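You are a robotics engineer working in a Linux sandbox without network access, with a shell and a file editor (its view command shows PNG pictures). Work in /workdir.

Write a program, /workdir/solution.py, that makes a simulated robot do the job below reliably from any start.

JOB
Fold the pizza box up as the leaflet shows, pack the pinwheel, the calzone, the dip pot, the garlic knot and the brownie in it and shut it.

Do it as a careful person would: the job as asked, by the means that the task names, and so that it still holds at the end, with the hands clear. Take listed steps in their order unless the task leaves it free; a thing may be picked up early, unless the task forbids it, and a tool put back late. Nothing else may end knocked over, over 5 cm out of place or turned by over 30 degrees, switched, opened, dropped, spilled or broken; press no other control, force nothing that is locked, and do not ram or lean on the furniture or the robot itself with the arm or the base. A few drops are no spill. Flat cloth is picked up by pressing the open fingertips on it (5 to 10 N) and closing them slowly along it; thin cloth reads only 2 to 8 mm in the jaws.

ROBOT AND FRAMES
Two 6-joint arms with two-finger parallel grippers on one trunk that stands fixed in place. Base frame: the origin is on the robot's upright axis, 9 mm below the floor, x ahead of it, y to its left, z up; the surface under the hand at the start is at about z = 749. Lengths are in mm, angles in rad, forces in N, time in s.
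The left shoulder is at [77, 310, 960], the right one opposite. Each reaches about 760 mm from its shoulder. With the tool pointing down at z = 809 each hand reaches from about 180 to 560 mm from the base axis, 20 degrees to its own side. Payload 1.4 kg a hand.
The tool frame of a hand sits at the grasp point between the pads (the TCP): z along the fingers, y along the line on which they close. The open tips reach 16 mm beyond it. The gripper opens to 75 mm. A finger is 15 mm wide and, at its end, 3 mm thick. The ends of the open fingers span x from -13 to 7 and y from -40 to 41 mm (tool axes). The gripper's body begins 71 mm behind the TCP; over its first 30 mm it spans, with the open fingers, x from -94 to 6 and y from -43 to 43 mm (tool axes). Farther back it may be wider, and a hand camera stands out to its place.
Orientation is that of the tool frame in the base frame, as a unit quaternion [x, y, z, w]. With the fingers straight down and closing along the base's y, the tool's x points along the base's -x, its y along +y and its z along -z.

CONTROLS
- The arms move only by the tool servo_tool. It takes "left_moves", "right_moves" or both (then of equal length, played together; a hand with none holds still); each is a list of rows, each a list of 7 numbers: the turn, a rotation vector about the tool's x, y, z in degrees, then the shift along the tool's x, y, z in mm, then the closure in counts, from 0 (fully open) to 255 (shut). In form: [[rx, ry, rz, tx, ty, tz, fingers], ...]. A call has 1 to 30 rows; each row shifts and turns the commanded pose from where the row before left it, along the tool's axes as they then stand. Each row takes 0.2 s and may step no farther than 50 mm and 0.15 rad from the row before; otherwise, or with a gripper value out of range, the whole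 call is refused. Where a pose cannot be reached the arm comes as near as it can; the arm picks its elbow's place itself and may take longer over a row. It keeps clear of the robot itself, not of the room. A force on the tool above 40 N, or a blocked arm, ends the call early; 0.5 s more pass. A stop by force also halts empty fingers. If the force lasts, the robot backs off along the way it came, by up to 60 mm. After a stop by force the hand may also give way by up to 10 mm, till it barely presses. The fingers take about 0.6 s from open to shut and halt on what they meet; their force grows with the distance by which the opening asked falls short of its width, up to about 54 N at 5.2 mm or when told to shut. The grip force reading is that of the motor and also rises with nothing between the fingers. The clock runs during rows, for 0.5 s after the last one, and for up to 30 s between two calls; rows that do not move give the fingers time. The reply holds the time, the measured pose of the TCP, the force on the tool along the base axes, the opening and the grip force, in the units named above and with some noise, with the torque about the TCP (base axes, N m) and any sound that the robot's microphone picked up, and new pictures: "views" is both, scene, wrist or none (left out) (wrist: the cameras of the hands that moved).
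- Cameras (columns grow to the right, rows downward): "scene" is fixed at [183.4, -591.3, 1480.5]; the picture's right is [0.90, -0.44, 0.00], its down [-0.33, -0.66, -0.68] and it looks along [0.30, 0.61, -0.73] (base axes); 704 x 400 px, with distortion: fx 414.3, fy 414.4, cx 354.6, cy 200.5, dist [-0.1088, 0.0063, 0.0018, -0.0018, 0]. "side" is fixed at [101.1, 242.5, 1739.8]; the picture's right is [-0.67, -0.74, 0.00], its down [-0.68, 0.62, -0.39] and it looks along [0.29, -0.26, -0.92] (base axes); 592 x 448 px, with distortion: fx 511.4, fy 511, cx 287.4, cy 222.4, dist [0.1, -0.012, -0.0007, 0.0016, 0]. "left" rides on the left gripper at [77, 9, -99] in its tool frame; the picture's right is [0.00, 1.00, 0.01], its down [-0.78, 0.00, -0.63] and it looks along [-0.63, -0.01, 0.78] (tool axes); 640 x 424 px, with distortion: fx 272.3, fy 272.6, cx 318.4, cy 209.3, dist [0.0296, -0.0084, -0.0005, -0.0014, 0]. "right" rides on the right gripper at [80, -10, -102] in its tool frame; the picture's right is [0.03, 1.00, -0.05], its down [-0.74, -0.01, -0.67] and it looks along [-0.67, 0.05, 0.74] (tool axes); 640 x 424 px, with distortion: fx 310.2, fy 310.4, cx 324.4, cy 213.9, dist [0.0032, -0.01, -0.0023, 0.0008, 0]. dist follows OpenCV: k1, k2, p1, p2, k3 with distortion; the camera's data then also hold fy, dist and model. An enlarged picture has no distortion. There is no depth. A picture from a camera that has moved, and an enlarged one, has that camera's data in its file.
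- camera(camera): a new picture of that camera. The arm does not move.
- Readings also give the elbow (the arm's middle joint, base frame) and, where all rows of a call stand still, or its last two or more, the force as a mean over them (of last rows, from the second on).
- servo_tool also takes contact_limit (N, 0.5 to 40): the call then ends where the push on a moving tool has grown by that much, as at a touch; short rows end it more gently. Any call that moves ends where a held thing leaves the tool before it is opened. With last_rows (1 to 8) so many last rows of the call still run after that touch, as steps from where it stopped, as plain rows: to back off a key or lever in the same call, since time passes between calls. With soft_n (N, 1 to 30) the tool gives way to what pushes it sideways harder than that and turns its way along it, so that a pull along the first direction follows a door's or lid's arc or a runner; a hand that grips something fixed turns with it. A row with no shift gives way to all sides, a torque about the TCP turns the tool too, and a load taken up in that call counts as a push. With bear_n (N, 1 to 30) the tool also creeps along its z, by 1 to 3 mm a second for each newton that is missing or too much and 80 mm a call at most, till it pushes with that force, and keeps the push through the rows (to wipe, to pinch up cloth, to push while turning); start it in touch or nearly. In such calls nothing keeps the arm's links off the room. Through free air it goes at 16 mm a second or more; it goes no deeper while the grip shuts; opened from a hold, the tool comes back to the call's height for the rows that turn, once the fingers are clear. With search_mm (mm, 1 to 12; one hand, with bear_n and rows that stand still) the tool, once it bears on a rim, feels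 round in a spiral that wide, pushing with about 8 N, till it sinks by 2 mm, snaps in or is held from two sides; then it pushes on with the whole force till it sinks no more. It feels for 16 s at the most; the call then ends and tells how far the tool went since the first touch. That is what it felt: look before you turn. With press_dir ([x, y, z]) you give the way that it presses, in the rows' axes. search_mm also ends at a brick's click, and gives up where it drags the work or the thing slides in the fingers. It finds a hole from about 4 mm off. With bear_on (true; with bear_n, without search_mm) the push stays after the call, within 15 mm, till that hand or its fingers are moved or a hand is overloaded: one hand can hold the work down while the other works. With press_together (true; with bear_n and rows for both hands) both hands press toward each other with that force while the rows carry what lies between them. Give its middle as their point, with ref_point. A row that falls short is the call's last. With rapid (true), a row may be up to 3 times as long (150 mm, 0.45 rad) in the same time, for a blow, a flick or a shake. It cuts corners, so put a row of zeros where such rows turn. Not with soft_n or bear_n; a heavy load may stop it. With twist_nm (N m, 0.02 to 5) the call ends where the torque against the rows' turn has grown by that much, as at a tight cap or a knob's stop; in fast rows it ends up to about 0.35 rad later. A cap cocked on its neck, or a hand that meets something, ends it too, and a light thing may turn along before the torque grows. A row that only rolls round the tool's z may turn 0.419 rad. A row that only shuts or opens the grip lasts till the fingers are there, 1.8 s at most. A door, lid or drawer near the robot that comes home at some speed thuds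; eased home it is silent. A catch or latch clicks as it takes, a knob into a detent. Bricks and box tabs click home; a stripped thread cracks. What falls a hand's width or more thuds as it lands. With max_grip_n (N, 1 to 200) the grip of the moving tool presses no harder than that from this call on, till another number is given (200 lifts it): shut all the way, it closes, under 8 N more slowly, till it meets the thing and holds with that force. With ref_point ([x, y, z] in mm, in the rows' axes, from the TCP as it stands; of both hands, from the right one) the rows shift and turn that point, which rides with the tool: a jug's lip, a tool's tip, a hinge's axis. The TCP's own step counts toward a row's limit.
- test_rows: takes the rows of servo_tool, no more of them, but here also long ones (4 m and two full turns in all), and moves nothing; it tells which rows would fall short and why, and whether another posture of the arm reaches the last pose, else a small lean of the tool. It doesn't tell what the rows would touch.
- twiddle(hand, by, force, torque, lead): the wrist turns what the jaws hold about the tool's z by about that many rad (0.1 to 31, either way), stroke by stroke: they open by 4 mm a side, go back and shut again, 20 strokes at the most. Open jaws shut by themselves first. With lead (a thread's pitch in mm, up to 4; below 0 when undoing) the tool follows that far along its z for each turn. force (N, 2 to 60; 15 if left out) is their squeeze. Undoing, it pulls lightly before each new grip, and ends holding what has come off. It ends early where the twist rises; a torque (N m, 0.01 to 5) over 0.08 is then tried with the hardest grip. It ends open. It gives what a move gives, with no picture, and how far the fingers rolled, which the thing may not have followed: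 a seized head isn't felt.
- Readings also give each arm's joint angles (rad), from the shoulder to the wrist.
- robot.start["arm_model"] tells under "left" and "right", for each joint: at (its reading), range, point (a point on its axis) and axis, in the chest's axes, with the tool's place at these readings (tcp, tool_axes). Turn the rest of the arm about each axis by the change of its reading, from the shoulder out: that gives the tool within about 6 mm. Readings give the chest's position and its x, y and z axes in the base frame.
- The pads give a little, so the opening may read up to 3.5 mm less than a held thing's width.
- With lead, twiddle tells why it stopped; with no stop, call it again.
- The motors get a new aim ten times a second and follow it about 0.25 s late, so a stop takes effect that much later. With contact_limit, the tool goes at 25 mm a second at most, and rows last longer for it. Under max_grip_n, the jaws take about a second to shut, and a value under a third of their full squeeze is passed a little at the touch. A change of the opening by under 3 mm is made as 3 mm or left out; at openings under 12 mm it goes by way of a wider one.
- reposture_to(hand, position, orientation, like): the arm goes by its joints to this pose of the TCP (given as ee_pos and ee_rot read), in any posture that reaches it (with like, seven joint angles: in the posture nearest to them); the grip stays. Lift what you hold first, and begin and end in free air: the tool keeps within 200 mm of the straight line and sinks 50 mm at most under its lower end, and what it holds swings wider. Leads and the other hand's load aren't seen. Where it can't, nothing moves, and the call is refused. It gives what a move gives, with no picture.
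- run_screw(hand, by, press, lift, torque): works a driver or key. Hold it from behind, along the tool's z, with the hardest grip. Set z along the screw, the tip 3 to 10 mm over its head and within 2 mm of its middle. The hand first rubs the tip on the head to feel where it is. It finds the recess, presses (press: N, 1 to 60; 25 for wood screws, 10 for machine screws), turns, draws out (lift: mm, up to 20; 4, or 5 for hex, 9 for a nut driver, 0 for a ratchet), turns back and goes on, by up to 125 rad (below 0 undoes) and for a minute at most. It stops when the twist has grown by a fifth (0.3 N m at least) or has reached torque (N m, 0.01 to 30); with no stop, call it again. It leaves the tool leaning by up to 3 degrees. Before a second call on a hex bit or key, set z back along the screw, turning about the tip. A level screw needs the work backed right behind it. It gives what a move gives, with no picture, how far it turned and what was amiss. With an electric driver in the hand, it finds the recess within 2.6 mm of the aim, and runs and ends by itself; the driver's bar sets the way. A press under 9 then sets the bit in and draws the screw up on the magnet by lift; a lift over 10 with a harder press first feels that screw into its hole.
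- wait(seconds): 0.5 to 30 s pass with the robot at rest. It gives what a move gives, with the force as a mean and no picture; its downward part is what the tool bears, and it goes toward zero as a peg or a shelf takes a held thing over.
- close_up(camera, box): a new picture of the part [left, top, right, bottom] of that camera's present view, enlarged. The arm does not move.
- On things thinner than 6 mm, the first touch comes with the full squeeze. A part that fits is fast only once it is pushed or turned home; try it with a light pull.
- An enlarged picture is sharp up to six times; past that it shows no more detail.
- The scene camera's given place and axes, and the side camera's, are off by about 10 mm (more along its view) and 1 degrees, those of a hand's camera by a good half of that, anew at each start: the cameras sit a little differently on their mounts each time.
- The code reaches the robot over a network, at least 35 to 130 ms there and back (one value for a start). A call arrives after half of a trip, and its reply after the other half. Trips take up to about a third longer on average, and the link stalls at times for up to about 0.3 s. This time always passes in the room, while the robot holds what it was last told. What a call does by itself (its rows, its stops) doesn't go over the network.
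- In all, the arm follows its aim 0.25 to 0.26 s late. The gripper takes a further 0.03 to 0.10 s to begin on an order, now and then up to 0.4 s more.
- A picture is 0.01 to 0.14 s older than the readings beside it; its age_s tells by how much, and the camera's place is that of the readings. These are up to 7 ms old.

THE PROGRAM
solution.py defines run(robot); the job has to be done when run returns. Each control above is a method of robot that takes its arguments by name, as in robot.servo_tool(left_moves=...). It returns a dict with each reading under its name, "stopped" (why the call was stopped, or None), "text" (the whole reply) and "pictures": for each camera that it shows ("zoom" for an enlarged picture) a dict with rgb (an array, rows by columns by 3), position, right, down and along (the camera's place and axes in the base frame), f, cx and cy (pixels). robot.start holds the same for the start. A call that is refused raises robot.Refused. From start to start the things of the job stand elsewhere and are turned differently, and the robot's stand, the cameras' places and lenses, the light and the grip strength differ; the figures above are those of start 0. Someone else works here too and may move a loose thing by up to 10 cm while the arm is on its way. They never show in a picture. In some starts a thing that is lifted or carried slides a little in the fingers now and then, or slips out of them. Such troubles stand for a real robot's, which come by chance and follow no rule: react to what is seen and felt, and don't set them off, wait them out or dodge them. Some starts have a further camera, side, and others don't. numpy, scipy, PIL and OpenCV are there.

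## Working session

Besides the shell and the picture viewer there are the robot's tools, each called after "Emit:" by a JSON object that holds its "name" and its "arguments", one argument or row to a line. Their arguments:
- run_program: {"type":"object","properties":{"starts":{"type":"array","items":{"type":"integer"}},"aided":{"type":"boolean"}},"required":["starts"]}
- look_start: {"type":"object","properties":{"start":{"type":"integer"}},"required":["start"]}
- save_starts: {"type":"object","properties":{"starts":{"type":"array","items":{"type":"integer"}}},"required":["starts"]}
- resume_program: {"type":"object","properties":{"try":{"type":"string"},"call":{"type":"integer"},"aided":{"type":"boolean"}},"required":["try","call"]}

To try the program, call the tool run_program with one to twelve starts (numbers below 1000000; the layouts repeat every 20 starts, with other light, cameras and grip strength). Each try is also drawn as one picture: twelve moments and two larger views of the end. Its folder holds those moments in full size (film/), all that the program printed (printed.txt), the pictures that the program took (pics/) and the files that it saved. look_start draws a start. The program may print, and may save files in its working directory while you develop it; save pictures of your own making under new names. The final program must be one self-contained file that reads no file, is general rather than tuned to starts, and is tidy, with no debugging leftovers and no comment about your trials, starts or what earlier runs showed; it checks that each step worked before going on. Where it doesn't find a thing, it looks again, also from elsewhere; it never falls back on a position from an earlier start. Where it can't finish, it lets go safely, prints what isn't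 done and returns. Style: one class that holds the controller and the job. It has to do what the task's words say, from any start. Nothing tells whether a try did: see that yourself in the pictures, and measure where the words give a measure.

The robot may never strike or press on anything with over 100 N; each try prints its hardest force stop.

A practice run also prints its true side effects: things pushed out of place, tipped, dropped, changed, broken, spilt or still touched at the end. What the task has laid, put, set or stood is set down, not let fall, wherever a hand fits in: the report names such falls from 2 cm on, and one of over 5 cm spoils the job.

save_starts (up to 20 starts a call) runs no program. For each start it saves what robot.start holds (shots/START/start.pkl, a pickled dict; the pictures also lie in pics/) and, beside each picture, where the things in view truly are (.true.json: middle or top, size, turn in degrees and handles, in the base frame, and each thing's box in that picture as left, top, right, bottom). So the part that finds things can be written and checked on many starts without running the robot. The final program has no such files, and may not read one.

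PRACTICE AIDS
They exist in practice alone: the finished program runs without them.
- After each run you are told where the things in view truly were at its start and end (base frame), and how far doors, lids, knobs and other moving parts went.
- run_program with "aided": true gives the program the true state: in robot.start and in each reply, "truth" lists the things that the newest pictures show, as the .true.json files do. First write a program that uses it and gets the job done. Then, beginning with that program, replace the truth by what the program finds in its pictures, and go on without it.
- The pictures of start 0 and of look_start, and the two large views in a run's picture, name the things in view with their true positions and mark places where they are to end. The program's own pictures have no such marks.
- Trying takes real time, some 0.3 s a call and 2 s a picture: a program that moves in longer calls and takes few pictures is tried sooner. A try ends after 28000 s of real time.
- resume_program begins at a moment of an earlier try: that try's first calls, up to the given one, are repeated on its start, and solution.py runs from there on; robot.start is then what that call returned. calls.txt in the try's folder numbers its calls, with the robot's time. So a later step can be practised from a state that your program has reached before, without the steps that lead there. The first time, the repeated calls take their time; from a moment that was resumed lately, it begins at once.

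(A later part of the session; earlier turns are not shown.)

```bash
cd /workdir && cat src/c_motion.py
```

```text
class Trouble(Exception):
    """A step could not be done as planned."""


class PizzaBoxJob:
    """The controller of the two arms and the job itself."""

    def __init__(self, robot):
        self.robot = robot
        self.reading = robot.start
        self.heard = ""
        self.opening = {hand: OPEN for hand in SIDE}
        self.command = {hand: chain(hand, self.joints(hand))[:2] for hand in SIDE}
        self.errors = {hand: unpack_errors(np.zeros(ERROR_COUNT)) for hand in SIDE}
        self.friction = {hand: FRICTION.copy() for hand in SIDE}
        self.bias = {hand: np.zeros(6) for hand in SIDE}
        self.fixed, self.mount = {}, {}
        for name, picture in robot.start["pictures"].items():
            view = self.as_view(name, picture)
            if name in SIDE:
                tip, axes = self.command[name]
                self.mount[name] = (axes.T @ (view["position"] - tip), axes.T @ view["axes"])
            else:
                self.fixed[name] = view
        self.box = dict.fromkeys([*PANELS, *PLACE], 0.0)
        self.blocks = {"plate": PLATE}
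        self.table_edge = None
        self.food = {}
        self.random = np.random.default_rng(0)

    # ------------------------------------------------------------------ moving

    def joints(self, hand):
        """The motors' angles, sharpened by the finer reading of the tool's place."""
        j, s = self.reading[hand + "_joint angles"], -SIDE[hand]
        q = np.array([s * j[0], j[1], j[3], j[4], s * (j[5] - np.pi / 2), s * j[6]])
        axes = chain(hand, q)[1]
        fine = inverse(hand, self.reading[hand + "_ee_pos"] + axes @ TIP, axes)
        return fine if np.max(np.abs(fine - q)) < 0.02 else q

    def width(self, hand):
        return self.reading[hand + "_gripper_width"]

    def lag(self, hand):
        """How far each motor is from its command."""
        return self.joints(hand) - inverse(hand, *self.command[hand])

    def pose(self, hand):
        """The true place of the fingertip and the true axes of the tool."""
        lag = np.clip(self.lag(hand) / (0.5 * FRICTION), -1, 1)
        flex = GEAR_FLEX * (self.lag(hand) - np.clip(self.lag(hand), -FRICTION, FRICTION))
        return true_pose(hand, self.joints(hand) + flex, self.errors[hand], lag)

    def motor_angles(self, hand, tip, axes):
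        """What the motors read when the fingertip truly has this pose."""
        lean = turned(self.errors[hand]["lean"])
        q = inverse(hand, (tip - shoulder(hand)) @ lean + shoulder(hand), lean.T @ axes)
        return q - reading_error(hand, q, self.errors[hand])

    def rows(self, hand, poses):
        """The rows that lead from the present command through poses of the fingertip."""
        rows, closure = [], int(round(255 * (1 - self.opening[hand] / OPEN)))
        for (p0, r0), (p1, r1) in zip([self.command[hand], *poses], poses):
            row = [*np.degrees(turn_of(r0.T @ r1)), *(r0.T @ (p1 - r1 @ TIP - p0) + TIP)]
            rows.append([*map(float, row), closure])
        return rows

    def play(self, tracks, squeeze=200):
        """Send lists of commanded joint angles, one entry a row, to one or both arms."""
        reach = LOWER - [0, 0, 0.12, 0, 0, 0]
        poses = {hand: [chain(hand, np.clip(q, reach, UPPER))[:2] for q in tracks[hand]] for hand in tracks}
        while True:
            poses = {hand: between(self.command[hand], poses[hand], 46, 0.145) for hand in poses}
            count = max(map(len, poses.values()))
            poses = {hand: way + way[-1:] * (count - len(way)) for hand, way in poses.items()}
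            done = min(count, 30)
            rows = {hand + "_moves": self.rows(hand, way[:done]) for hand, way in poses.items()}
            verdict = self.robot.test_rows(**rows)["text"]
            if "short" in verdict:
                self.note("SHORT", verdict[:150], {h: np.degrees(inverse(h, *w[min(done, int(re.search(r"row (\d+)", verdict)[1])) - 1])) for h, w in poses.items()})
                raise Trouble(verdict[verdict.find("("):])
            self.reading = self.robot.servo_tool(**rows, max_grip_n=squeeze)
            self.command.update({hand: way[done - 1] for hand, way in poses.items()})
            self.heard += "".join(re.findall(r"heard:.*", self.reading["text"]))
            if stopped := self.reading["stopped"]:
                self.command = {hand: chain(hand, self.joints(hand))[:2] for hand in SIDE}
                if "left the tool" not in stopped:
                    raise Trouble(stopped)
                done = int(re.search(r"\d+", stopped + " 1")[0])
            if done >= count:
                return
            poses = {hand: way[done:] for hand, way in poses.items()}

    def lead(self, hand, q, way):
        """What a command needs beyond q for joints that move that way (-1 to 1) to get there."""
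        friction = self.friction[hand].copy()
        friction[1] *= 0.3 + 0.075 * abs(gravity_torques(hand, q)[1])
        return friction * way + self.bias[hand]

    def track(self, hand, stops, step, rest):
        """Commands that take the fingertip through stops: place, axes and perhaps force and torque."""
        q0, way, track = self.joints(hand), np.zeros(6), []
        for tip, axes, *load in between(self.pose(hand), stops, step, min(0.12, step / 100)):
            q = self.motor_angles(hand, tip, axes)
            way = np.clip(way + (q - q0) / np.radians(0.15), -1, 1)
            track.append(q + self.lead(hand, q, way) + overreach(hand, q, *load))
            q0 = q
        return track + track[-1:] * rest

    def move(self, hand, *stops, step=20, rest=0, squeeze=200):
        self.play({hand: self.track(hand, stops, step, rest)}, squeeze)

    def insist(self, hand, stops, step, most, squeeze=200):
        """Push through stops one by one, aiming up to most farther where the hand falls behind.

        The stops follow the other hand, which holds the work, as it gives way.
        """
        extra, anchor = NONE, self.pose(OTHER[hand])[0]

        def drift():
            return (self.pose(OTHER[hand])[0] - anchor) * [1, 1, 0]

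        for tip, *rest in stops:
            self.move(hand, (tip + drift() + extra, *rest), step=step, squeeze=squeeze)
            self.note("   insist", np.int32(np.round((tip + drift() - self.pose(hand)[0]) @ rz(self.box["yaw"]))))
            extra = extra + 0.6 * (tip + drift() - self.pose(hand)[0])
            extra /= max(1, np.linalg.norm(extra) / most)

    def surroundings(self, hand, tips, axes, width, load=(), apart=None):
        """How far the arm is from itself, the robot's plate, the tray and the leaflet at these poses."""
        q = self.motor_angles(hand, tips, axes)
        balls = arm_balls(hand, tips, axes, width)
        lower, upper = balls[..., :-UPPER_ARM, :], balls[..., -UPPER_ARM:, :]
        gaps = [block_gaps(lower, block).min(-1) for name, block in self.blocks.items() if name != apart]
        camera = np.linalg.norm(upper[..., :3] - (tips + axes @ (BODY_BALLS[-1, :3] - TIP))[..., None, :], axis=-1)
        as_read = block_gaps(hand_balls(*chain(hand, q + overreach(hand, q, *load))[:2], width), PLATE)
        return np.min([*gaps, as_read.min(-1) + 4, camera.min(-1) - 58], 0)

    def room(self, hand, tips, axes, *more, **named):
        """As surroundings, and also from the limits of its joints."""
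        q = self.motor_angles(hand, tips, axes)
        limits = np.minimum(150 * slack(q) - 7, 60 * (q[..., 2] - LOWER[2]))
        return np.minimum(self.surroundings(hand, tips, axes, *more, **named), limits)

    def clearance(self, hand, tips, axes, width, other=None):
        """As surroundings, and also from the table, the box and the other arm in its present or a given pose."""
        balls, frames = arm_balls(hand, tips, axes, width), panel_frames(self.box)
        others = arm_balls(OTHER[hand], *(other or self.pose(OTHER[hand]))[:2], self.opening[OTHER[hand]])
        gaps = [panel_gaps(balls, frames, name) for name in PANELS]
        gaps += [ball_gaps(balls, others), balls[..., 2] - balls[..., 3] - self.box["z"] - 25]
        return np.minimum(np.min(gaps, (0, -1)), self.surroundings(hand, tips, axes, width))

    def free_way(self, hand, goal, other=None):
        """Poses that lead to goal along a straight line of the joints, bent round what is in the way."""
        start, width = self.pose(hand), max(self.opening[hand], self.width(hand))
        q0, q1 = inverse(hand, *start), inverse(hand, *goal[:2])
        count = int(max(np.linalg.norm(goal[0] - start[0]) / 28, np.max(np.abs(q1 - q0)) / 0.115)) + 3
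        tips, turns, _, _ = chain(hand, np.linspace(q0, q1, count))
        tips[:, 2] = np.maximum(tips[:, 2], min(start[0][2], goal[0][2]))
        share = np.linspace(0, 1, count)[1:-1, None]
        arches = np.sin(np.pi * share) ** 0.6 * np.c_[1 - share, share]
        ends = self.clearance(hand, tips[[0, -1]], turns[[0, -1]], width, other)
        wanted = np.minimum(np.min(ends + 7 * count * np.c_[share, 1 - share] - 7, 1), 26)
        bulges = np.array([0, 40, 80, 140])[:, None, None] * np.array([UP, UP])
        for spread in (70, 90, 50, 90, 50, 30, 90, 50, 30, 20):
            q = self.motor_angles(hand, tips[1:-1] + arches @ bulges, turns[1:-1] + 0 * bulges[:, :1, None])
            q = inverse(hand, tips[1:-1] + arches @ bulges, turns[1:-1]) + np.clip(q, LOWER + 0.04, UPPER - 0.04) - q
            ways = chain(hand, q)[:2]
            gaps = self.clearance(hand, *ways, width, other)
            lacks = np.maximum(wanted - gaps, 0)
            best = np.argmin(np.sum(lacks ** 2, 1) + np.linalg.norm(bulges, axis=(1, 2)) / 2)
            if lacks[best].max() < 7:
                break
            bulges = bulges[best] + self.random.normal(0, spread, (24, 2, 3)) * (np.arange(24) > 0)[:, None, None]
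        if np.any((lacks[best] > 10) & (gaps[best] < 3)):
            raise Trouble(f"the {hand} arm has no free way")
        return [*zip(ways[0][best], ways[1][best]), goal[:2]]

    def swing(self, goals, rest=0, squeeze=200):
        """Take one or both hands to poses through free air; where their ways cross, one after the other."""
        def balls(hand, *poses):
            return np.concatenate([arm_balls(hand, *pose[:2], OPEN) for pose in poses])

        def go(ways):
            self.play({hand: self.track(hand, way, 44, rest) for hand, way in ways.items()}, squeeze)

        gaps = {hand: ball_gaps(balls(hand, goal), balls(OTHER[hand], self.pose(OTHER[hand]))).min()
                for hand, goal in goals.items()}
        order = sorted(goals, key=gaps.get, reverse=True)
        if len(goals) > 1 and min(gaps.values()) > 25:
            ways = {hand: self.free_way(hand, goal, goals[OTHER[hand]]) for hand, goal in goals.items()}
            if ball_gaps(*(balls(hand, *way[::-2]) for hand, way in ways.items())).min() > 20:
                return go(ways)
        if gaps[order[0]] < 20:
            self.play({OTHER[order[0]]: self.track(OTHER[order[0]], self.free_way(OTHER[order[0]], self.parking(OTHER[order[0]])), 44, 0)})
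        for hand in order:
            go({hand: self.free_way(hand, goals[hand])})

    def parking(self, hand):
        """A pose to the side in which the arm hides little of the table from the scene camera."""
        table = np.array([(x, y, 760.0) for x in range(200, 600, 40) for y in range(-350, 351, 50)])
        poses = [(np.array([x, y * SIDE[hand], 990.0]), facing(180 + turn * SIDE[hand]))
                 for x, y, turn in ((230, 520, 40), (130, 560, 60), (330, 500, 30), (400, 450, 20))]
        return min(poses, key=lambda pose: behind_balls(self.fixed["scene"]["position"], table,
                                                        arm_balls(hand, *pose, OPEN)).sum() // 8)

    def park(self, *hands):
        self.swing({hand: self.parking(hand) for hand in hands})

    def at(self, x, y, z):
        """A point of the box frame in the base frame."""
        return self.along([x, y, z]) + [self.box["x"], self.box["y"], self.box["z"]]

    def along(self, vector):
        """A direction or axes of the box frame in the base frame."""
        return rz(self.box["yaw"]) @ np.asarray(vector, float)

    def local(self, point):
        """A point of the base frame in the box frame."""
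        return (point - self.at(0, 0, 0)) @ rz(self.box["yaw"])

    def placed(self, stops):
        """Stops of the box frame in the base frame."""
        return [(self.at(*tip), *map(self.along, rest)) for tip, *rest in stops]

    def approach(self, routine):
        """Swing the hands to where they begin a routine."""
        firsts = openers(routine)
        self.opening.update({hand: part["opening"] for hand, part in firsts.items()})
        self.swing({hand: self.placed(part["stops"])[0] for hand, part in firsts.items()})

    def perform(self, routine):
        for part in routine:
            hand, stops = part["hand"], self.placed(part["stops"])
            self.opening[hand] = part["opening"]
            if part["firm"]:
                self.insist(hand, stops, part["step"], part["firm"])
            else:
                self.move(hand, *stops, step=part["step"], rest=part["rest"], squeeze=part["squeeze"])
            self.tr(part)
```

```bash
cd /workdir && cat src/d_calib.py src/e_vision.py
```

```text
    # ------------------------------------------------------------------ pictures

    @staticmethod
    def as_view(name, picture):
        axes = np.stack([picture["right"], picture["down"], picture["along"]], 1)
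        return {"name": name, "rgb": np.asarray(picture["rgb"]), "axes": turned(turn_of(axes)),
                "position": np.array(picture["position"], float), "f": picture["f"],
                "fy": picture.get("fy", picture["f"]), "cx": picture["cx"], "cy": picture["cy"],
                "dist": np.array(picture.get("dist", np.zeros(5)), float)}

    def camera_pose(self, hand, tip, axes, errors):
        lens, aim = self.mount[hand]
        return tip + axes @ (lens + errors["lens"]), axes @ turned(errors["aim"]) @ aim

    def look(self, name, points=None):
        """A new picture, enlarged round points if given, with the camera's place as well as it is known."""
        if name in SIDE:
            position, axes = self.camera_pose(name, *self.pose(name), self.errors[name])
        else:
            position, axes = self.fixed[name]["position"], self.fixed[name]["axes"]
        if points is None:
            picture = self.robot.camera(camera=name)["pictures"][name]
        else:
            pixels, size = project(self.fixed[name], points)[0], np.array(self.fixed[name]["rgb"].shape[1::-1])
            frame = np.r_[np.clip(pixels.min(0) - 18, 0, size - 40), np.clip(pixels.max(0) + 18, 40, size)]
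            picture = self.robot.close_up(camera=name, box=[int(v) for v in frame])["pictures"]["zoom"]
        arms = np.concatenate([arm_balls(hand, *self.pose(hand), self.width(hand)) + [0, 0, 0, 1 if hand == name else 6]
                               for hand in SIDE])
        return {**self.as_view(name, picture), "position": position, "axes": axes, "arms": arms}

    # ------------------------------------------------------------------ calibration on the flat blank

    def find_blank(self, views, table):
        """Set the box's pose to where the outline of the flat blank fits the views best."""
        cell = 4.0
        xs, ys = np.arange(-150, 950, cell), np.arange(-800, 900, cell)
        grid = np.stack([*np.meshgrid(xs, ys, indexing="ij"), np.full((len(xs), len(ys)), table)], -1)
        best = (-np.inf, None)
        for view in views:
            pixels, inside = project(view, grid)
            plan = np.log(sample(view["rgb"].min(2).astype(np.float32), pixels) + 40)
            plan = cv2.GaussianBlur(plan, (0, 0), 1.2)
            slope = np.stack(np.gradient(plan), -1)
            slope = np.float32(slope / (np.linalg.norm(slope, axis=-1, keepdims=True) + 0.02) * inside[..., None])
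            for yaw in np.arange(-60, 60.1, 1.5):
                r = rz(yaw)[:2, :2]
                cells = np.round(EDGE_POINTS[:, :2] @ r.T / cell).astype(int)
                low = cells.min(0)
                pattern = np.zeros((*(cells.max(0) - low + 1), 2), np.float32)
                np.add.at(pattern, tuple((cells - low).T), -EDGE_NORMALS[:, :2] @ r.T)
                _, score, _, (j, i) = cv2.minMaxLoc(cv2.matchTemplate(slope, pattern, cv2.TM_CCORR))
                if score > best[0]:
                    best = (score, {"x": xs[i - low[0]], "y": ys[j - low[1]], "z": table - CARD, "yaw": yaw})
        self.box.update(best[1])
        return best[0] / len(EDGE_POINTS)

    def fit_camera(self, view, doubt):
        """The camera's pose in the box frame from the flat blank's outline; doubt is in degrees."""
        turn = self.along(np.eye(3))
        first = turn.T @ (view["position"] - self.at(0, 0, 0))
        hidden = behind_balls(view["position"], folded(self.box), view["arms"]) & (view["name"] in self.fixed)
        view = {**view, "position": first, "axes": turn.T @ view["axes"]}
        light = view["rgb"].min(2).astype(np.float32)
        pixels, inside = project(view, EDGE_POINTS - 12 * EDGE_NORMALS)
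        if inside.sum() < 60:
            return None
        white = np.percentile(sample(light, pixels[inside]), 75)
        dark = cv2.morphologyEx(np.uint8(view["rgb"].max(2) < 0.3 * white), cv2.MORPH_OPEN, np.ones((9, 9)))
        free = 1 - cv2.dilate(dark, np.ones((9, 9)))
        soft = cv2.GaussianBlur(np.clip(light / white, 0.5, 0.9), (0, 0), 2.5)
        scale = 0.015 * np.linalg.norm(EDGE_POINTS - first, axis=1, keepdims=True)
        pairs = np.stack([EDGE_POINTS - scale * EDGE_NORMALS, EDGE_POINTS + scale * EDGE_NORMALS])[:, ::3]

        def contrast(axes):
            pixels, inside = project({**view, "axes": axes}, pairs)
            values = sample(soft, pixels)
            return np.sum(np.clip(values[0] - values[1], -0.15, 0.15) * inside.all(0) * sample(free, pixels[1], 0))

        steps = np.radians(np.linspace(-doubt, doubt, int(doubt / 1.2) * 2 + 1))
        view["axes"] = max((view["axes"] @ turned([a, b, c]) for a in steps for b in steps
                            for c in 0.7 * steps[::2]), key=contrast)
        light = cv2.GaussianBlur(light, (0, 0), 0.7)

        def shifted(x):
            return {**view, "position": view["position"] + x[:3], "axes": view["axes"] @ turned(x[3:] / 200)}

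        for reach in (14, 10, 7, 4, 3, 2, 2)[0 if doubt > 4 else 2:]:
            pixels, inside = project(view, EDGE_POINTS)
            along = unit(project(view, EDGE_POINTS + 0.5 * np.cross(UP, EDGE_NORMALS))[0] - pixels)
            normals = along[:, ::-1] * [-1, 1]
            offsets, strength = self.strongest_edge(light, pixels, normals, reach)
            found = pixels + normals * offsets[:, None]
            inside &= (sample(free, found, 0) > 0) & ~hidden
            use = inside & (strength > 0.03 * white)
            if use.sum() < 60:
                return None

            def misfit(x):
                miss = np.sum((project(shifted(x), EDGE_POINTS[use])[0] - found[use]) * normals[use], 1)
                return np.r_[miss, (view["position"] + x[:3] - first) / 30]

            fit = least_squares(misfit, np.zeros(6), loss="cauchy", f_scale=reach / 5)
            view = shifted(fit.x)
        share = np.sum(np.abs(fit.fun[:-3]) < 0.8) / inside.sum()
        if share < 0.6:
            return None
        spread = np.linalg.inv(fit.jac.T @ fit.jac / 0.6 ** 2 + 1e-4 * np.eye(6)) + 0.3 ** 2 * np.eye(6)
        return {**view, "weight": np.linalg.inv(np.linalg.cholesky(spread)), "white": white, "share": share}

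    @staticmethod
    def strongest_edge(image, pixels, normals, reach):
        """How far along each normal the image darkens most steeply, and by how much."""
        steps = np.arange(-reach - 1, reach + 1.01, 0.5)
        profiles = sample(image, pixels[:, None] + normals[:, None] * steps[:, None], 3)
        drops = profiles[:, :-2] - profiles[:, 2:]
        best, rows = drops[:, 1:-1].argmax(1) + 1, np.arange(len(pixels))
        before, peak, after = drops[rows, best - 1], drops[rows, best], drops[rows, best + 1]
        fine = np.clip(0.25 * (before - after) / np.minimum(before - 2 * peak + after, -1e-6), -0.5, 0.5)
        return steps[best + 1] + fine, peak * (peak >= np.maximum(before, after))

    def find_fingertips(self, hand, view):
        """The pixels of those open fingertips that show against a bright ground."""
        lens, aim = self.mount[hand]
        guesses, _ = project({**view, "position": lens, "axes": aim}, TIP_CORNERS - TIP)
        roots, _ = project({**view, "position": lens, "axes": aim}, [[0, -47, -45], [0, 47, -45]])
        light = cv2.resize(view["rgb"].max(2).astype(np.float32), None, fx=3, fy=3, interpolation=cv2.INTER_CUBIC)
        tips = []
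        for index, (guess, root) in enumerate(zip(np.int32(guesses * 3), np.int32(roots * 3))):
            left, top = guess[0] - 180, max(guess[1] - 180, 0)
            window = light[top:root[1], left:left + 360]
            black = np.percentile(window, 4)
            _, labels, stats, _ = cv2.connectedComponentsWithStats(np.uint8(window < 0.55 * black + 0.45 * view["white"]))
            if len(stats) < 2:
                continue
            ys, xs = np.nonzero(labels == 1 + stats[1:, 4].argmax())
            if ys.min() > 10 and np.ptp(xs[ys < ys.min() + 45]) < 75:
                tips.append((index, (np.array([left + xs[ys < ys.min() + 5].mean() + 0.5, top + ys.min()])) / 3 - 0.5))
        return tips

    def calibration_poses(self, hand, view, count):
        """Varied poses above the blank from which the hand's camera sees much of its outline."""
        random, options = np.random.default_rng(0), []
        for _ in range(3000):
            tip = self.at(*random.uniform([-140, -200, 60], [140, 300, 150]))
            axes = facing(*random.uniform([0, -35], [360, 10])) @ rx(random.uniform(-35, 35))
            q = self.motor_angles(hand, tip, axes)
            lens, aim = self.camera_pose(hand, tip, axes, self.errors[hand])
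            if slack(q) < 0.1 or q[2] < 0.7 or min(lens[0], (tip + axes @ [-95, 0, -90])[0], chain(hand, q)[2][4, 0]) < 210:
                continue
            pixels, inside = project({**view, "position": lens, "axes": aim}, self.along(EDGE_POINTS.T).T + self.at(0, 0, 0))
            if np.sum(inside & (pixels[:, 1] < 290)) > 230:
                options.append((q, tip, axes))
        angles = np.array([option[0] for option in options])
        scaled = angles / angles.std(0)
        chosen = [int(np.argmin(np.linalg.norm(scaled - scaled.mean(0), axis=1)))]
        while len(chosen) < count:
            chosen.append(int(np.argmax(np.linalg.norm(scaled[:, None] - scaled[chosen], axis=2).min(1))))
        return [options[k][1:] for k in sorted(chosen, key=lambda k: angles[k, 5] * SIDE[hand])]

    def survey(self, hand):
        """Look at the flat blank from many poses; note what each tells about the arm."""
        shots, tips, lags = [], [], []
        self.opening[hand] = OPEN
        for tip, axes in self.calibration_poses(hand, self.look(hand), 12):
            before = self.joints(hand)
            self.swing({hand: (tip, axes)}, rest=2)
            q = self.joints(hand)
            lags.append((q - before, self.lag(hand), gravity_torques(hand, q)))
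            shot = self.fit_camera(self.look(hand), 9)
            if shot:
                shots.append({**shot, "q": q, "lag": np.clip(self.lag(hand) / (0.5 * FRICTION), -1, 1)})
                tips += self.find_fingertips(hand, shot)
        self.park(hand)
        moved, lag, load = np.array(lags).transpose(1, 2, 0)
        for j in range(6):
            way = np.sign(moved[j]) * (0.3 + 0.075 * np.abs(load[j]) if j == 1 else 1)
            use = np.abs(moved[j]) > 0.03
            rows = np.r_[np.c_[way, np.ones(len(way))][use], [[1, 0], [0, 1.5]]]
            fit = np.linalg.lstsq(rows, np.r_[-lag[j][use], FRICTION[j], 0], rcond=None)[0]
            self.friction[hand][j], self.bias[hand][j] = fit
        return shots, {k: np.median([p for i, p in tips if i == k], 0) for k in {i for i, _ in tips}}

    def adjust(self, shots, tips, fixed):
        """Fit the errors of both arms and the blank's pose to all that the cameras saw."""
        stacks = {hand: {key: np.array([shot[key] for shot in shots[hand]])
                         for key in ("q", "lag", "weight", "position", "axes")} for hand in SIDE}

        def miss(shot, position, axes, x):
            return np.concatenate([(position - x[:3]) @ rz(x[3]) - shot["position"],
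                                   200 * turn_of(np.swapaxes(shot["axes"], -1, -2) @ rz(-x[3]) @ axes)], -1)

        def arm_misfit(hand, x, vector):
            errors, stack = unpack_errors(vector), stacks[hand]
            poses = self.camera_pose(hand, *true_pose(hand, stack["q"], errors, stack["lag"]), errors)
            misses = apply(stack["weight"], miss(stack, *poses, x))
            misses /= (1 + np.sum(misses ** 2, 1, keepdims=True) / 16) ** 0.3
            middle = np.array([350.0, 200 * SIDE[hand], 850.0])
            drift = true_pose(hand, inverse(hand, middle, DOWN), errors)[0] - middle
            lens, aim = self.camera_pose(hand, TIP, np.eye(3), errors)
            pixels, _ = project({**shots[hand][0], "position": lens, "axes": aim}, TIP_CORNERS)
            return np.concatenate([vector, misses.ravel(), drift / 5,
                                   *((pixels[k] - seen) / 0.7 for k, seen in tips[hand].items())])

        def misfit(x):
            parts = [arm_misfit(hand, x, vector) for hand, vector in zip(SIDE, x[4:].reshape(2, -1))]
            for name, shot in fixed.items():
                parts.append(miss(shot, self.fixed[name]["position"], self.fixed[name]["axes"], x) / [12, 12, 12, 3, 3, 3])
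            return np.concatenate(parts)

        fit = least_squares(misfit, np.r_[[self.box[k] for k in PLACE], np.zeros(2 * ERROR_COUNT)], max_nfev=15)
        self.box.update(zip(PLACE, fit.x))
        self.errors = dict(zip(SIDE, map(unpack_errors, fit.x[4:].reshape(2, -1))))
        for name, shot in fixed.items():
            self.fixed[name].update(position=self.at(*shot["position"]), axes=self.along(shot["axes"]))
        return float(np.sqrt(np.mean(fit.fun ** 2)))

    def sight_blank(self):
        """Find the blank with the fixed cameras; gives their poses in its frame."""
        shots, places = {}, []
        for name in self.fixed:
            view = self.look(name)
            self.find_blank([view], 745.0)
            if shot := self.fit_camera(view, 3):
                turn = view["axes"] @ shot["axes"].T
                yaw = np.degrees(np.arctan2(turn[1, 0], turn[0, 0]))
                places.append([*(view["position"] - turn @ shot["position"]), yaw])
                close = self.look(name, EDGE_POINTS @ turn.T + places[-1][:3])
                close.update(position=self.at(*shot["position"]), axes=self.along(shot["axes"]))
                fine = self.fit_camera(close, 0) or shot
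                shots[name] = {**shot, "position": fine["position"], "axes": fine["axes"]}
                self.note(name, shot["share"], fine["share"], fine["position"] - shot["position"])
        if not shots:
            raise Trouble("the flat blank is not in view")
        self.box.update(zip(PLACE, np.mean(places, 0)))
        return shots

    def calibrate(self):
        """Find the blank and use it to measure how the arms and cameras truly stand."""
        self.park(*SIDE)
        fixed, shots, tips = self.sight_blank(), {}, {}
        for hand in SIDE:
            shots[hand], tips[hand] = self.survey(hand)
            self.note(hand, len(shots[hand]), tips[hand], np.degrees(self.friction[hand]), np.degrees(self.bias[hand]))
        rms = self.adjust(shots, tips, fixed)
        self.note("adjusted", rms, [self.box[k] for k in PLACE])
        self.keep("cal", (shots, tips, fixed))

    # ------------------------------------------------------------------ looking at the table

    def viewpoint(self, hand, points, distance, other):
        """A free pose on the hand's own side from which its camera sees points past the fingers."""
        count, uniform, middle = 3000, self.random.uniform, points.mean(0)
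        axes = facing(uniform(0, 360, count), uniform(-35, 35, count)) @ rx(uniform(-30, 30, count))
        lens, aim = self.camera_pose(hand, NONE, axes, self.errors[hand])
        rays = apply(aim, unit(uniform([-0.4, -0.4, 1], [0.4, -0.1, 1], (count, 3))))
        tips = middle - lens - rays * distance * uniform(0.85, 1.15, (count, 1))
        seen = (points - (tips + lens)[:, None]) @ aim
        u, v = np.abs(seen[..., 0] / seen[..., 2]), seen[..., 1] / seen[..., 2]
        shown = np.mean((u < 0.95) & (v > -0.62) & (v < np.where(u < 0.18, 0.3, np.where(u > 0.6, 0.05, -0.13))), 1)
        q = inverse(hand, tips, axes)
        scores = shown - 0.6 * rays[:, 2] - 0.05 * np.abs(q - self.joints(hand)).max(1)
        wrists = tips - axes @ (TCP + TIP)
        aside = np.minimum(tips[:, 1] * SIDE[hand], wrists[:, 1] * SIDE[hand]) - middle[1] * SIDE[hand]
        order = np.argsort(-scores + 9 * (slack(q) < 0.2) + 9 * (aside < 100))[:80]
        gaps = self.clearance(hand, tips[order], axes[order], OPEN, other)
        hidden = behind_balls(self.fixed["scene"]["position"], points, arm_balls(hand, tips[order], axes[order], OPEN))
        best = order[np.argmax(scores[order] - 0.4 * hidden.mean(1) + 0.1 * np.minimum(gaps, 28))]
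        return tips[best], axes[best]

    def look_around(self, points, distance):
        """Pictures of points from the cameras of both hands and from the fixed ones."""
        self.opening = {hand: OPEN for hand in SIDE}
        for _ in range(6):
            with suppress(Trouble):
                right = self.viewpoint("right", points, distance, self.parking("left"))
                self.swing({"right": right, "left": self.viewpoint("left", points, distance, right)}, rest=2)
                break
        return [self.look(hand) for hand in SIDE] + [self.look(name, points) for name in self.fixed]

    def in_sight(self, view, points):
        """The pixels of points, and which of them are in the picture and not behind an arm."""
        pixels, inside = project(view, points)
        hidden = behind_balls(view["position"], points.reshape(-1, 3), view["arms"])
        return pixels, inside & ~hidden.reshape(inside.shape)

    def bare_table(self, view, grid):
        """For points on the table: from 0 where a view shows card or metal to 1 for wood, and a weight."""
        rgb = cv2.GaussianBlur(view["rgb"].astype(np.float32), (0, 0), 1.0)
        warmth = np.log((rgb[..., 0] + 25) / (rgb[..., 2] + 25))

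        def typical(offset):
            pixels, seen = self.in_sight(view, folded(self.box, EDGE_POINTS + offset * EDGE_NORMALS))
            return np.median(sample(warmth, pixels[seen])) if seen.sum() > 30 else 0.0

        card = typical(-12)
        contrast = max(typical(12) - card, 0.001)
        pixels, seen = self.in_sight(view, grid)
        return np.clip((sample(warmth, pixels) - card) / (0.8 * contrast), 0, 1), seen * contrast ** 2

    def map_table(self, views):
        """Find the tray, the leaflet that stands behind it, and the table's edge."""
        cell = 3.0
        grid = np.moveaxis(np.mgrid[300:900:cell, -600:600:cell, 0:1], 0, -1)[:, :, 0] + self.box["z"] * UP
        plans, weights = np.swapaxes([self.bare_table(view, grid + 3 * UP) for view in views], 0, 1)
        wood = (np.sum(plans * weights, 0) + 0.002) / (np.sum(weights, 0) + 0.003)
        frames, spots = panel_frames(self.box), np.dstack([grid, np.full(wood.shape, 3.0)])
        wood[np.min([panel_gaps(spots, frames, name) for name in PANELS], 0) < 0] = 1
        wood = cv2.GaussianBlur(np.float32(wood), (0, 0), 1.0)

        def step(points, normal):
            inner, outer = (sample(wood.T, (points + side * normal - grid[0, 0]) / cell) for side in (-5, 5))
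            return np.mean(outer - inner, -1)

        best, rim = (-np.inf,), np.moveaxis(np.mgrid[-180:181:cell, -270:271:cell, 0:1], 0, -1)[:, :, 0]
        for yaw in np.arange(-36, 36.1, 1.0):
            out = np.max(np.abs(rim @ rz(yaw))[..., :2] - [46, 210], -1)
            pattern = (out > 0) * (out < 15) * 1.0 - (out < 0) * (out > -18)
            _, score, _, (j, i) = cv2.minMaxLoc(cv2.filter2D(wood - 1, -1, np.float32(pattern)))
            best = max(best, (score, yaw, i, j))
        axes, middle, half = rz(best[1]), grid[best[2:]].copy(), np.array([46.0, 210.0, 30.0])
        for k, reach in ((1, 60), (0, 15)):
            line = np.linspace(-0.8, 0.8, 25)[:, None] * half[1 - k] * axes[:, 1 - k]
            sizes = half[k] + np.arange(-reach, reach + 1)
            low, high = (sizes[step(middle + line + sizes[:, None, None] * way, way).argmax()]
                         for way in (-axes[:, k], axes[:, k]))
            middle, half[k] = middle + (high - low) / 2 * axes[:, k], (high + low) / 2
        self.blocks["tray"] = (middle, axes, half)
        self.table_edge = (axes[:, 0], np.min(folded(self.box) @ axes[:, 0]))
        line = np.linspace(-220, 220, 45)[:, None] * ALONG
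        foot, turn = max(((middle + (half[0] + gap) * axes[:, 0], rz(best[1] + yaw))
                          for gap in range(8, 120, 3) for yaw in range(-20, 21)),
                         key=lambda edge: step(edge[0] + line @ edge[1].T, -edge[1][:, 0]))
        self.blocks["leaflet"] = (foot + turn @ ry(14) @ [100, 0, 0], turn @ ry(14), np.array([100.0, 330.0, 380.0]))
        self.keep("wood", wood)
        self.note("tray", middle, best[1], half, "leaflet", (foot - middle) @ axes[:, 0] - half[0])

    def survey_table(self):
        strip = np.array([self.at(x, y, 0) for x in (110, 230, 330) for y in range(-200, 401, 100)])
        self.map_table([self.look(name) for name in self.fixed] + self.look_around(strip, 380)[:2])

    def confirm_box(self):
        """Check from where the hands are that the box still stands where it was seen."""
        before = dict(self.box)
        self.track_box([self.look(name) for name in (*SIDE, "scene")])
        if np.max(np.linalg.norm(folded({**before, **{k: self.box[k] for k in PLACE}}) - folded(before), axis=1)) > 10:
            raise Trouble("the box has been moved")
        self.box = before

    def observe(self):
        """Measure where the box stands and how far each panel is folded."""
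        views = self.look_around(folded(self.box)[::12], 370)
        self.track_box(views)
        return views
```

```bash
cd /workdir && cat src/g_job.py
```

```text
    # ------------------------------------------------------------------ making room

    def margins(self, routine, shapes, places):
        """The room that a routine and these shapes of the box have with the box at each of places."""
        turns, margins = rz(places[:, 3]), np.full(len(places), 99.0)
        normal, edge = self.table_edge
        ends = places[:, None, :3] + np.array([[0, -130, 0], [0, 130, 0]]) @ np.swapaxes(turns, 1, 2)
        margins = np.minimum(margins, np.min(ends @ normal, 1) - edge - 65)
        for shape in shapes:
            margins = np.minimum(margins, self.box_room(shape, places))
        for part in routine:
            for tip, axes, *load in part["stops"][::-1][::1 + len(part["stops"]) // 6]:
                alive = margins > min(-15, margins.max() - 1)
                tips = places[alive, :3] + turns[alive] @ tip
                room = self.room(part["hand"], tips, turns[alive] @ axes, part["opening"], [turns[alive] @ v for v in load])
                margins[alive] = np.minimum(margins[alive], room)
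        return margins

    @staticmethod
    def crowding(routine, places):
        """How near the arms come to each other in a routine, with the box at each of places."""
        turns, balls, gaps = rz(places[:, 3]), {}, [np.full(len(places), 99.0)]
        for part in [*openers(routine).values(), *routine]:
            for tip, axes, *_ in part["stops"][::-1][::1 + len(part["stops"]) // 6]:
                balls[part["hand"]] = arm_balls(part["hand"], places[:, :3] + turns @ tip, turns @ axes, part["opening"])
                if len(balls) == 2:
                    gaps.append([ball_gaps(*pair).min() for pair in zip(*balls.values())])
        return np.min(gaps, 0) + 9

    def box_room(self, shape, places):
        """How far the box is from the things round it, at each of places."""
        points = folded({**shape, **dict.fromkeys(PLACE, 0.0)})[::5]
        points = places[:, None, :3] + points @ np.swapaxes(rz(places[:, 3]), 1, 2)
        balls = np.dstack([points, np.zeros(points.shape[:2])])
        return np.min([block_gaps(balls, block) for block in self.blocks.values()] + [530 - np.abs(points[..., 1])], (0, 2))

    def arrange(self, options, shapes):
        """Choose one of the routines that options gives; move the box first if none has room."""
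        for enough in (8, 5, 3, 0, -4):
            here, routines = np.array([[self.box[k] for k in PLACE]]), options()
            forms = [self.box] + [{**self.box, **shape} for shape in shapes]
            margins = [min(self.margins(routine, forms, here)[0], self.crowding(routine, here)[0]) for routine in routines]
            self.note("margins", margins)
            if max(margins) >= enough:
                return routines[np.argmax(margins)]
            shifts = np.r_[self.random.normal(0, [45, 110, 0, 12], (3000, 4)), self.random.normal(0, [15, 30, 0, 4], (700, 4))]
            locked = self.box["inner wall"] > 45
            carrying = self.margins(held([]) if locked else sliding(0), [], here + shifts)
            on_the_way = np.min([self.box_room(self.box, here + shifts * k) for k in (0.2, 0.4, 0.6, 0.8)], 0)
            shifts = shifts[(carrying > 2) & (on_the_way > min(5, self.box_room(self.box, here)[0] - 1))]
            there = np.array([self.margins(routine, forms, here + shifts) for routine in routines])
            effort = np.linalg.norm(shifts * [1, 1, 0, 3], axis=1) / 25
            few = np.argsort(effort - np.minimum(there.max(0), 20))[:150]
            shifts, effort = shifts[few], effort[few]
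            there = np.minimum(there[:, few], [self.crowding(routine, here + shifts) for routine in routines]).max(0)
            best = np.argmax(np.minimum(there, 20) - effort)
            self.note("move", here[0], "by", shifts[best], there[best])
            if there[best] > max(margins) + 2:
                (self.carry if locked else self.slide)(here[0] + shifts[best])
                self.observe()
        raise Trouble("there is no room to work on the box")

    def slide(self, place):
        """Slide the open blank to a place under the shut fingertips of both hands."""
        start = np.array([self.box[k] for k in PLACE])
        self.begin(sliding(10))
        count = int(np.linalg.norm((place - start) * [1, 1, 0, 3]) / 12) + 2
        ways = {hand: [] for hand in SIDE}
        for values in np.linspace(start, place, count):
            self.box.update(zip(PLACE, values))
            for part in sliding(10):
                ways[part["hand"]].append(self.placed(part["stops"])[-1])
        drags = {hand: 5 * (way[-1][0] - way[0][0]) / max(np.linalg.norm(way[-1][0] - way[0][0]), 10)
                 for hand, way in ways.items()}
        goals = {hand: way[-1][0] for hand, way in ways.items()}
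        for _ in range(5):
            self.play({hand: self.track(hand, [(tip, axes, force + drags[hand], NONE) for tip, axes, force, _ in way], 25, 3)
                       for hand, way in ways.items()})
            misses = {hand: (goals[hand] - self.pose(hand)[0]) * [1, 1, 0] for hand in SIDE}
            self.note("  slide", misses)
            if max(map(np.linalg.norm, misses.values())) < 5:
                break
            ways = {hand: [(way[-1][0] + 0.7 * misses[hand], *way[-1][1:])] for hand, way in ways.items()}
        ends = {hand: self.pose(hand) for hand in SIDE}
        self.play({hand: self.track(hand, [(tip, axes, -10 * UP, NONE), (tip, axes), (tip + 90 * UP, axes)], 20, 0)
                   for hand, (tip, axes) in ends.items()})

    def carry(self, place):
        """Carry the box to a place by its front wall."""
        start = np.array([self.box[k] for k in PLACE])
        self.begin(gripping("right", FRONT_GRIP, leaning(0)))
        way = []
        for values in np.linspace(start, place, 5):
            self.box.update(zip(PLACE, values))
            way += self.placed([stop(FRONT_GRIP + 4 * UP, leaning(0))])
        self.move("right", *way, step=12, rest=1)
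        self.perform(releasing("right", FRONT_GRIP, leaning(0)))

    def begin(self, routine):
        """Go to the start of a routine and perform it, unless the box has been moved meanwhile."""
        self.approach(routine)
        self.confirm_box()
        self.perform(routine)

    # ------------------------------------------------------------------ folding

    def crease(self, name, options, top, wanted, passable, shapes=()):
        """Bend a panel to top, and then as much farther as it takes for it to stay at the angle wanted."""
        for attempt in range(5):
            if self.box[name] >= (wanted - 4 if attempt < 2 else passable):
                return
            self.note("AGAIN" if attempt else "first", name, self.box[name], top)
            try:
                self.begin(self.arrange(lambda: options(top), shapes))
            except Trouble as trouble:
                self.note("TROUBLE", trouble)
                self.let_go()
            self.observe()
            if self.box[name] > wanted - 25:
                top += np.clip(1.2 * (wanted - self.box[name]), 0, 10)
        if self.box[name] < passable:
            raise Trouble(f"the {name} does not stay folded")

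    def fold_sides(self):
        for name in ("far side", "near side"):
            self.crease(name, lambda top: [fold_side(hand, name, self.box, top) for hand in SIDE], 147, 88, 80)
            self.mark(name)

    def fold_ears(self):
        for name in ("far back ear", "near back ear", "near front ear", "far front ear"):
            self.crease(name, lambda top: [fold_ear(name, self.box, top)], 153, 87, 72)
            self.mark(name)

    def lock_front(self):
        if self.box["inner wall"] > 45:
            return
        routine = self.arrange(lambda: [sum(fold_front(wall), []) for wall in (-1, 1)], [])
        self.begin(routine[:-2])
        self.mark("rolled")
        self.heard = ""
        for lean in (0, -5, -10, -15, 5, -8, 8, -15):
            self.perform([act("right", SHUT, stop((0, -98, 10), leaning(lean)), step=8, rest=1)])
            if self.heard.count("click") > 1:
                break
        self.perform(releasing("right", np.array([0, -98, 14]), leaning(0)) + routine[-2:])
        self.observe()
        self.mark("locked")

    def fold_lid(self):
        raised = [{"back wall": angle} for angle in (15, 30, 50, 70, 90)]
        self.crease("back wall", lambda _: [raise_lid(self.box, x) for x in (30, -30)], 90, 30, 22, raised)
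        self.mark("raised")
        for name, top, wanted, passable in (("near wing", 157, 89, 83), ("far wing", 157, 89, 83), ("flap", 100, 56, 45)):
            self.crease(name, lambda top: [held(fold_lid_edge(name, self.box, top, tilt)) for tilt in (12, 22, 32)],
                        top, wanted, passable)
            self.mark(name)

    # ------------------------------------------------------------------ packing

    def packed(self, name):
        return name in self.food and np.max(np.abs(self.local(self.food[name][:3])[:2])) < 80

    def elbow_room(self, name, hand, tips, axes, width):
        """How far the hand and its arm are from the table, the box and all the food but name."""
        balls, frames = arm_balls(hand, tips, axes, width)[..., :-UPPER_ARM, :], panel_frames(self.box)
        body = balls[..., 2 * len(FINGER_BALLS):, :]
        body[..., 3] += 6
        gaps = [panel_gaps(balls, frames, panel).min(-1) for panel in PANELS if panel != "base"]
        gaps += [ball_gaps(balls, food_balls(other, piece)).min(-1) for other, piece in self.food.items() if other != name]
        return np.min([*gaps, np.min(body[..., 2] - body[..., 3], -1) - self.box["z"] - 4], 0)

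    def grip_width(self, name):
        return np.ptp(FOOD[name][:, 1]) * self.food[name][4]

    def grip_point(self, name, axes):
        return self.food[name][:3] + 4 * UP + (axes @ [2, 0, 8]) * [1, 1, 0]

    def best_grip(self, name, hand, pitch):
        """The best heading at which a hand takes a piece of food, and its merit."""
        headings = np.arange(0, 360, 4.0)
        axes, opening = facing(headings, pitch), min(OPEN, self.grip_width(name) + 22)
        tips, period = self.grip_point(name, axes), SYMMETRY.get(name, 1)
        gaps = [self.room(hand, tips + back * retreat(axes), axes, opening, apart="tray") for back in (0, 75)]
        gaps += [self.elbow_room(name, hand, tips + back * retreat(axes), axes, opening) for back in (0, 20, 45)]
        gaps = np.min(gaps, 0)
        askew = np.abs((headings - self.food[name][3] + period / 2) % period - period / 2)
        merits = np.minimum(gaps, 14) + 6 * np.minimum(gaps - 4, 0) - askew * period / 270
        return merits.max(), headings[merits.argmax()]

    def best_place(self, name, hand, heading, pitch):
        """The pose that sets a piece down as far toward a free corner of the box as there is room, and its merit."""
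        x, y, turn = np.mgrid[-64:65:4.0, -64:65:4.0, 0:360:15.0].reshape(3, -1)
        turn += (self.box["yaw"] - heading) % 15
        piece, period = self.food[name], SYMMETRY.get(name, 1)
        yaw = heading + np.round((piece[3] - heading) / period) * period
        spots = np.c_[x, y, np.full(len(x), CARD)] @ rz(self.box["yaw"]).T + self.at(0, 0, 0)
        pieces = np.c_[spots, yaw + turn, np.full(len(x), piece[4])]
        extent = np.abs(self.local(food_points(name, pieces))[..., :2] - [0, 2]).max(1)
        gaps = 86 - extent.max(1)
        for other in self.food.keys() - {name}:
            gaps = np.minimum(gaps, ball_gaps(food_balls(name, pieces), food_balls(other, self.food[other])).min(1))
        outward_merit = (np.abs(x) + np.abs(y - 2)) / 8 * (sum(map(self.packed, FOOD)) < len(FOOD) - 1)
        few = np.argsort(-2 * np.minimum(gaps, 5) - outward_merit - self.random.uniform(0, 3, len(x)))[:1500]
        axes = facing(heading + turn[few], pitch)
        tips = spots[few] + self.grip_point(name, axes) - piece[:3] + UP
        opening = self.grip_width(name) + 9
        gaps = np.min([gaps[few], self.elbow_room(name, hand, tips, axes, opening),
                       *(self.room(hand, tips + rise * UP, axes, opening) - 2 for rise in (0, 75))], 0)
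        merits = 0.2 * np.minimum(gaps, 12) + np.minimum(gaps - 5, 0) + 5 * np.minimum(gaps - 1, 0) + outward_merit[few]
        best = merits.argmax()
        return merits[best], gaps[best], (tips[best], axes[best]), pieces[few[best]]

    def plan_fetch(self, name):
        """The hand, the grip and the place for a piece of food."""
        grips = [(merit + pitch / 5, hand, heading, pitch) for hand in SIDE for pitch in (-5, -18, -28, -36, -44, -50)
                 for merit, heading in [self.best_grip(name, hand, pitch)]]
        plans = []
        for merit, hand, heading, pitch in sorted(grips, reverse=True)[:5]:
            if not plans or merit + 15 > max(plan[0] for plan in plans):
                more, gap, pose, piece = self.best_place(name, hand, heading, pitch)
                plans.append((merit + more, gap, hand, facing(heading, pitch), pose, piece))
                self.note("  plan", name, hand, heading, pitch, merit, more, gap, self.local(piece[:3]))
        return max(plans, key=lambda plan: plan[0])

    def take(self, name, hand, axes):
        """Close in on a piece of food under the hand's camera, grip it gently and lift it."""
        self.opening[hand] = min(OPEN, self.grip_width(name) + 22)
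        self.park(OTHER[hand])
        self.swing({hand: (self.grip_point(name, axes) + 75 * retreat(axes), axes)}, rest=2)
        for back in (38, 0):
            before = self.food[name]
            if not self.spot(name, [self.look(hand)]) or np.linalg.norm(self.food[name][:2] - before[:2]) > 14:
                self.move(hand, (self.pose(hand)[0] + 50 * UP, axes))
                raise Trouble(f"the {name} has been moved")
            self.insist(hand, [(self.grip_point(name, axes) + (back + more) * retreat(axes), axes) for more in (22, 10, 0, 0)], 10, 8)
        tip = self.grip_point(name, axes)
        self.note("  at grip", self.pose(hand)[0] - tip)
        self.opening[hand] = SHUT
        self.play({hand: [inverse(hand, *self.command[hand])] * 9}, GENTLE)
        self.note("  gripped", self.width(hand), self.grip_width(name))
        self.move(hand, (tip + 15 * UP, axes), (tip + 30 * UP + 50 * retreat(axes), axes), step=12, squeeze=GENTLE)

    def holds(self, name, hand):
        return self.width(hand) > 0.45 * self.grip_width(name)

    def fetch(self, name):
        """Take a piece of food and set it down in the box."""
        _, gap, hand, axes, (tip, turn), piece = self.plan_fetch(name)
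        if gap < -3:
            raise Trouble(f"there is no room for the {name} in the box")
        self.take(name, hand, axes)
        if self.holds(name, hand):
            self.swing({hand: (tip + 75 * UP, turn)}, rest=1, squeeze=GENTLE)
        if not self.holds(name, hand):
            raise Trouble(f"the {name} has slipped from the fingers")
        self.confirm_box()
        self.insist(hand, [(tip + rise * UP, turn) for rise in (58, 45, 25, 10, 0)], 10, 7, GENTLE)
        self.note("  at place", self.pose(hand)[0] - tip, self.width(hand))
        self.opening[hand] = min(OPEN, max(self.width(hand) + 11, self.grip_width(name) + 5))
        self.play({hand: [inverse(hand, *self.command[hand])] * 3})
        self.move(hand, (tip + 75 * UP, turn), step=12, rest=1)
        self.food[name] = piece
        self.spot(name, [self.look(hand)])

    def find_food(self):
        """Look at the tray and into the box, and find every piece of food."""
        middle, axes, half = self.blocks["tray"]
        tray = middle + np.array([(x, y, 0) for x in (-1, 1) for y in np.linspace(-1, 1, 7)]) * half @ axes.T
        views = self.observe() + self.look_around(tray, 330)
        self.search_food(views)

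    def pack(self):
        self.arrange(lambda: [[act(hand, OPEN, stop((x, 0, 8), facing(180, -20))) for x in (-20, 50)] for hand in SIDE], [])
        for _ in range(8):
            self.find_food()
            if all(map(self.packed, FOOD)):
                return
            try:
                for name in FOOD:
                    if name in self.food and not self.packed(name):
                        self.fetch(name)
            except Trouble as trouble:
                self.note("TROUBLE", trouble)
                self.let_go()
        raise Trouble("not packed: " + ", ".join(name for name in FOOD if not self.packed(name)))

    def let_go(self):
        """Take the load off both hands, open them and lift them clear of the box."""
        for hand in SIDE:
            with suppress(Trouble):
                tip, axes = self.pose(hand)
                self.move(hand, (tip, axes), rest=1, squeeze=GENTLE)
                self.opening[hand] = min(OPEN, self.width(hand) + 20)
                self.move(hand, (tip, axes), (tip, axes), (tip + max(self.box["z"] + 110 - tip[2], 0) * UP, axes))

    # ------------------------------------------------------------------ shutting

    def shut(self):
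        upright = [{"back wall": 90, "lid": angle} for angle in (0, 45)]
        self.mark("to shut")
        self.crease("lid", lambda _: [shut_lid(self.box)], 90, 91, 85, upright)
        self.mark("shut")
```

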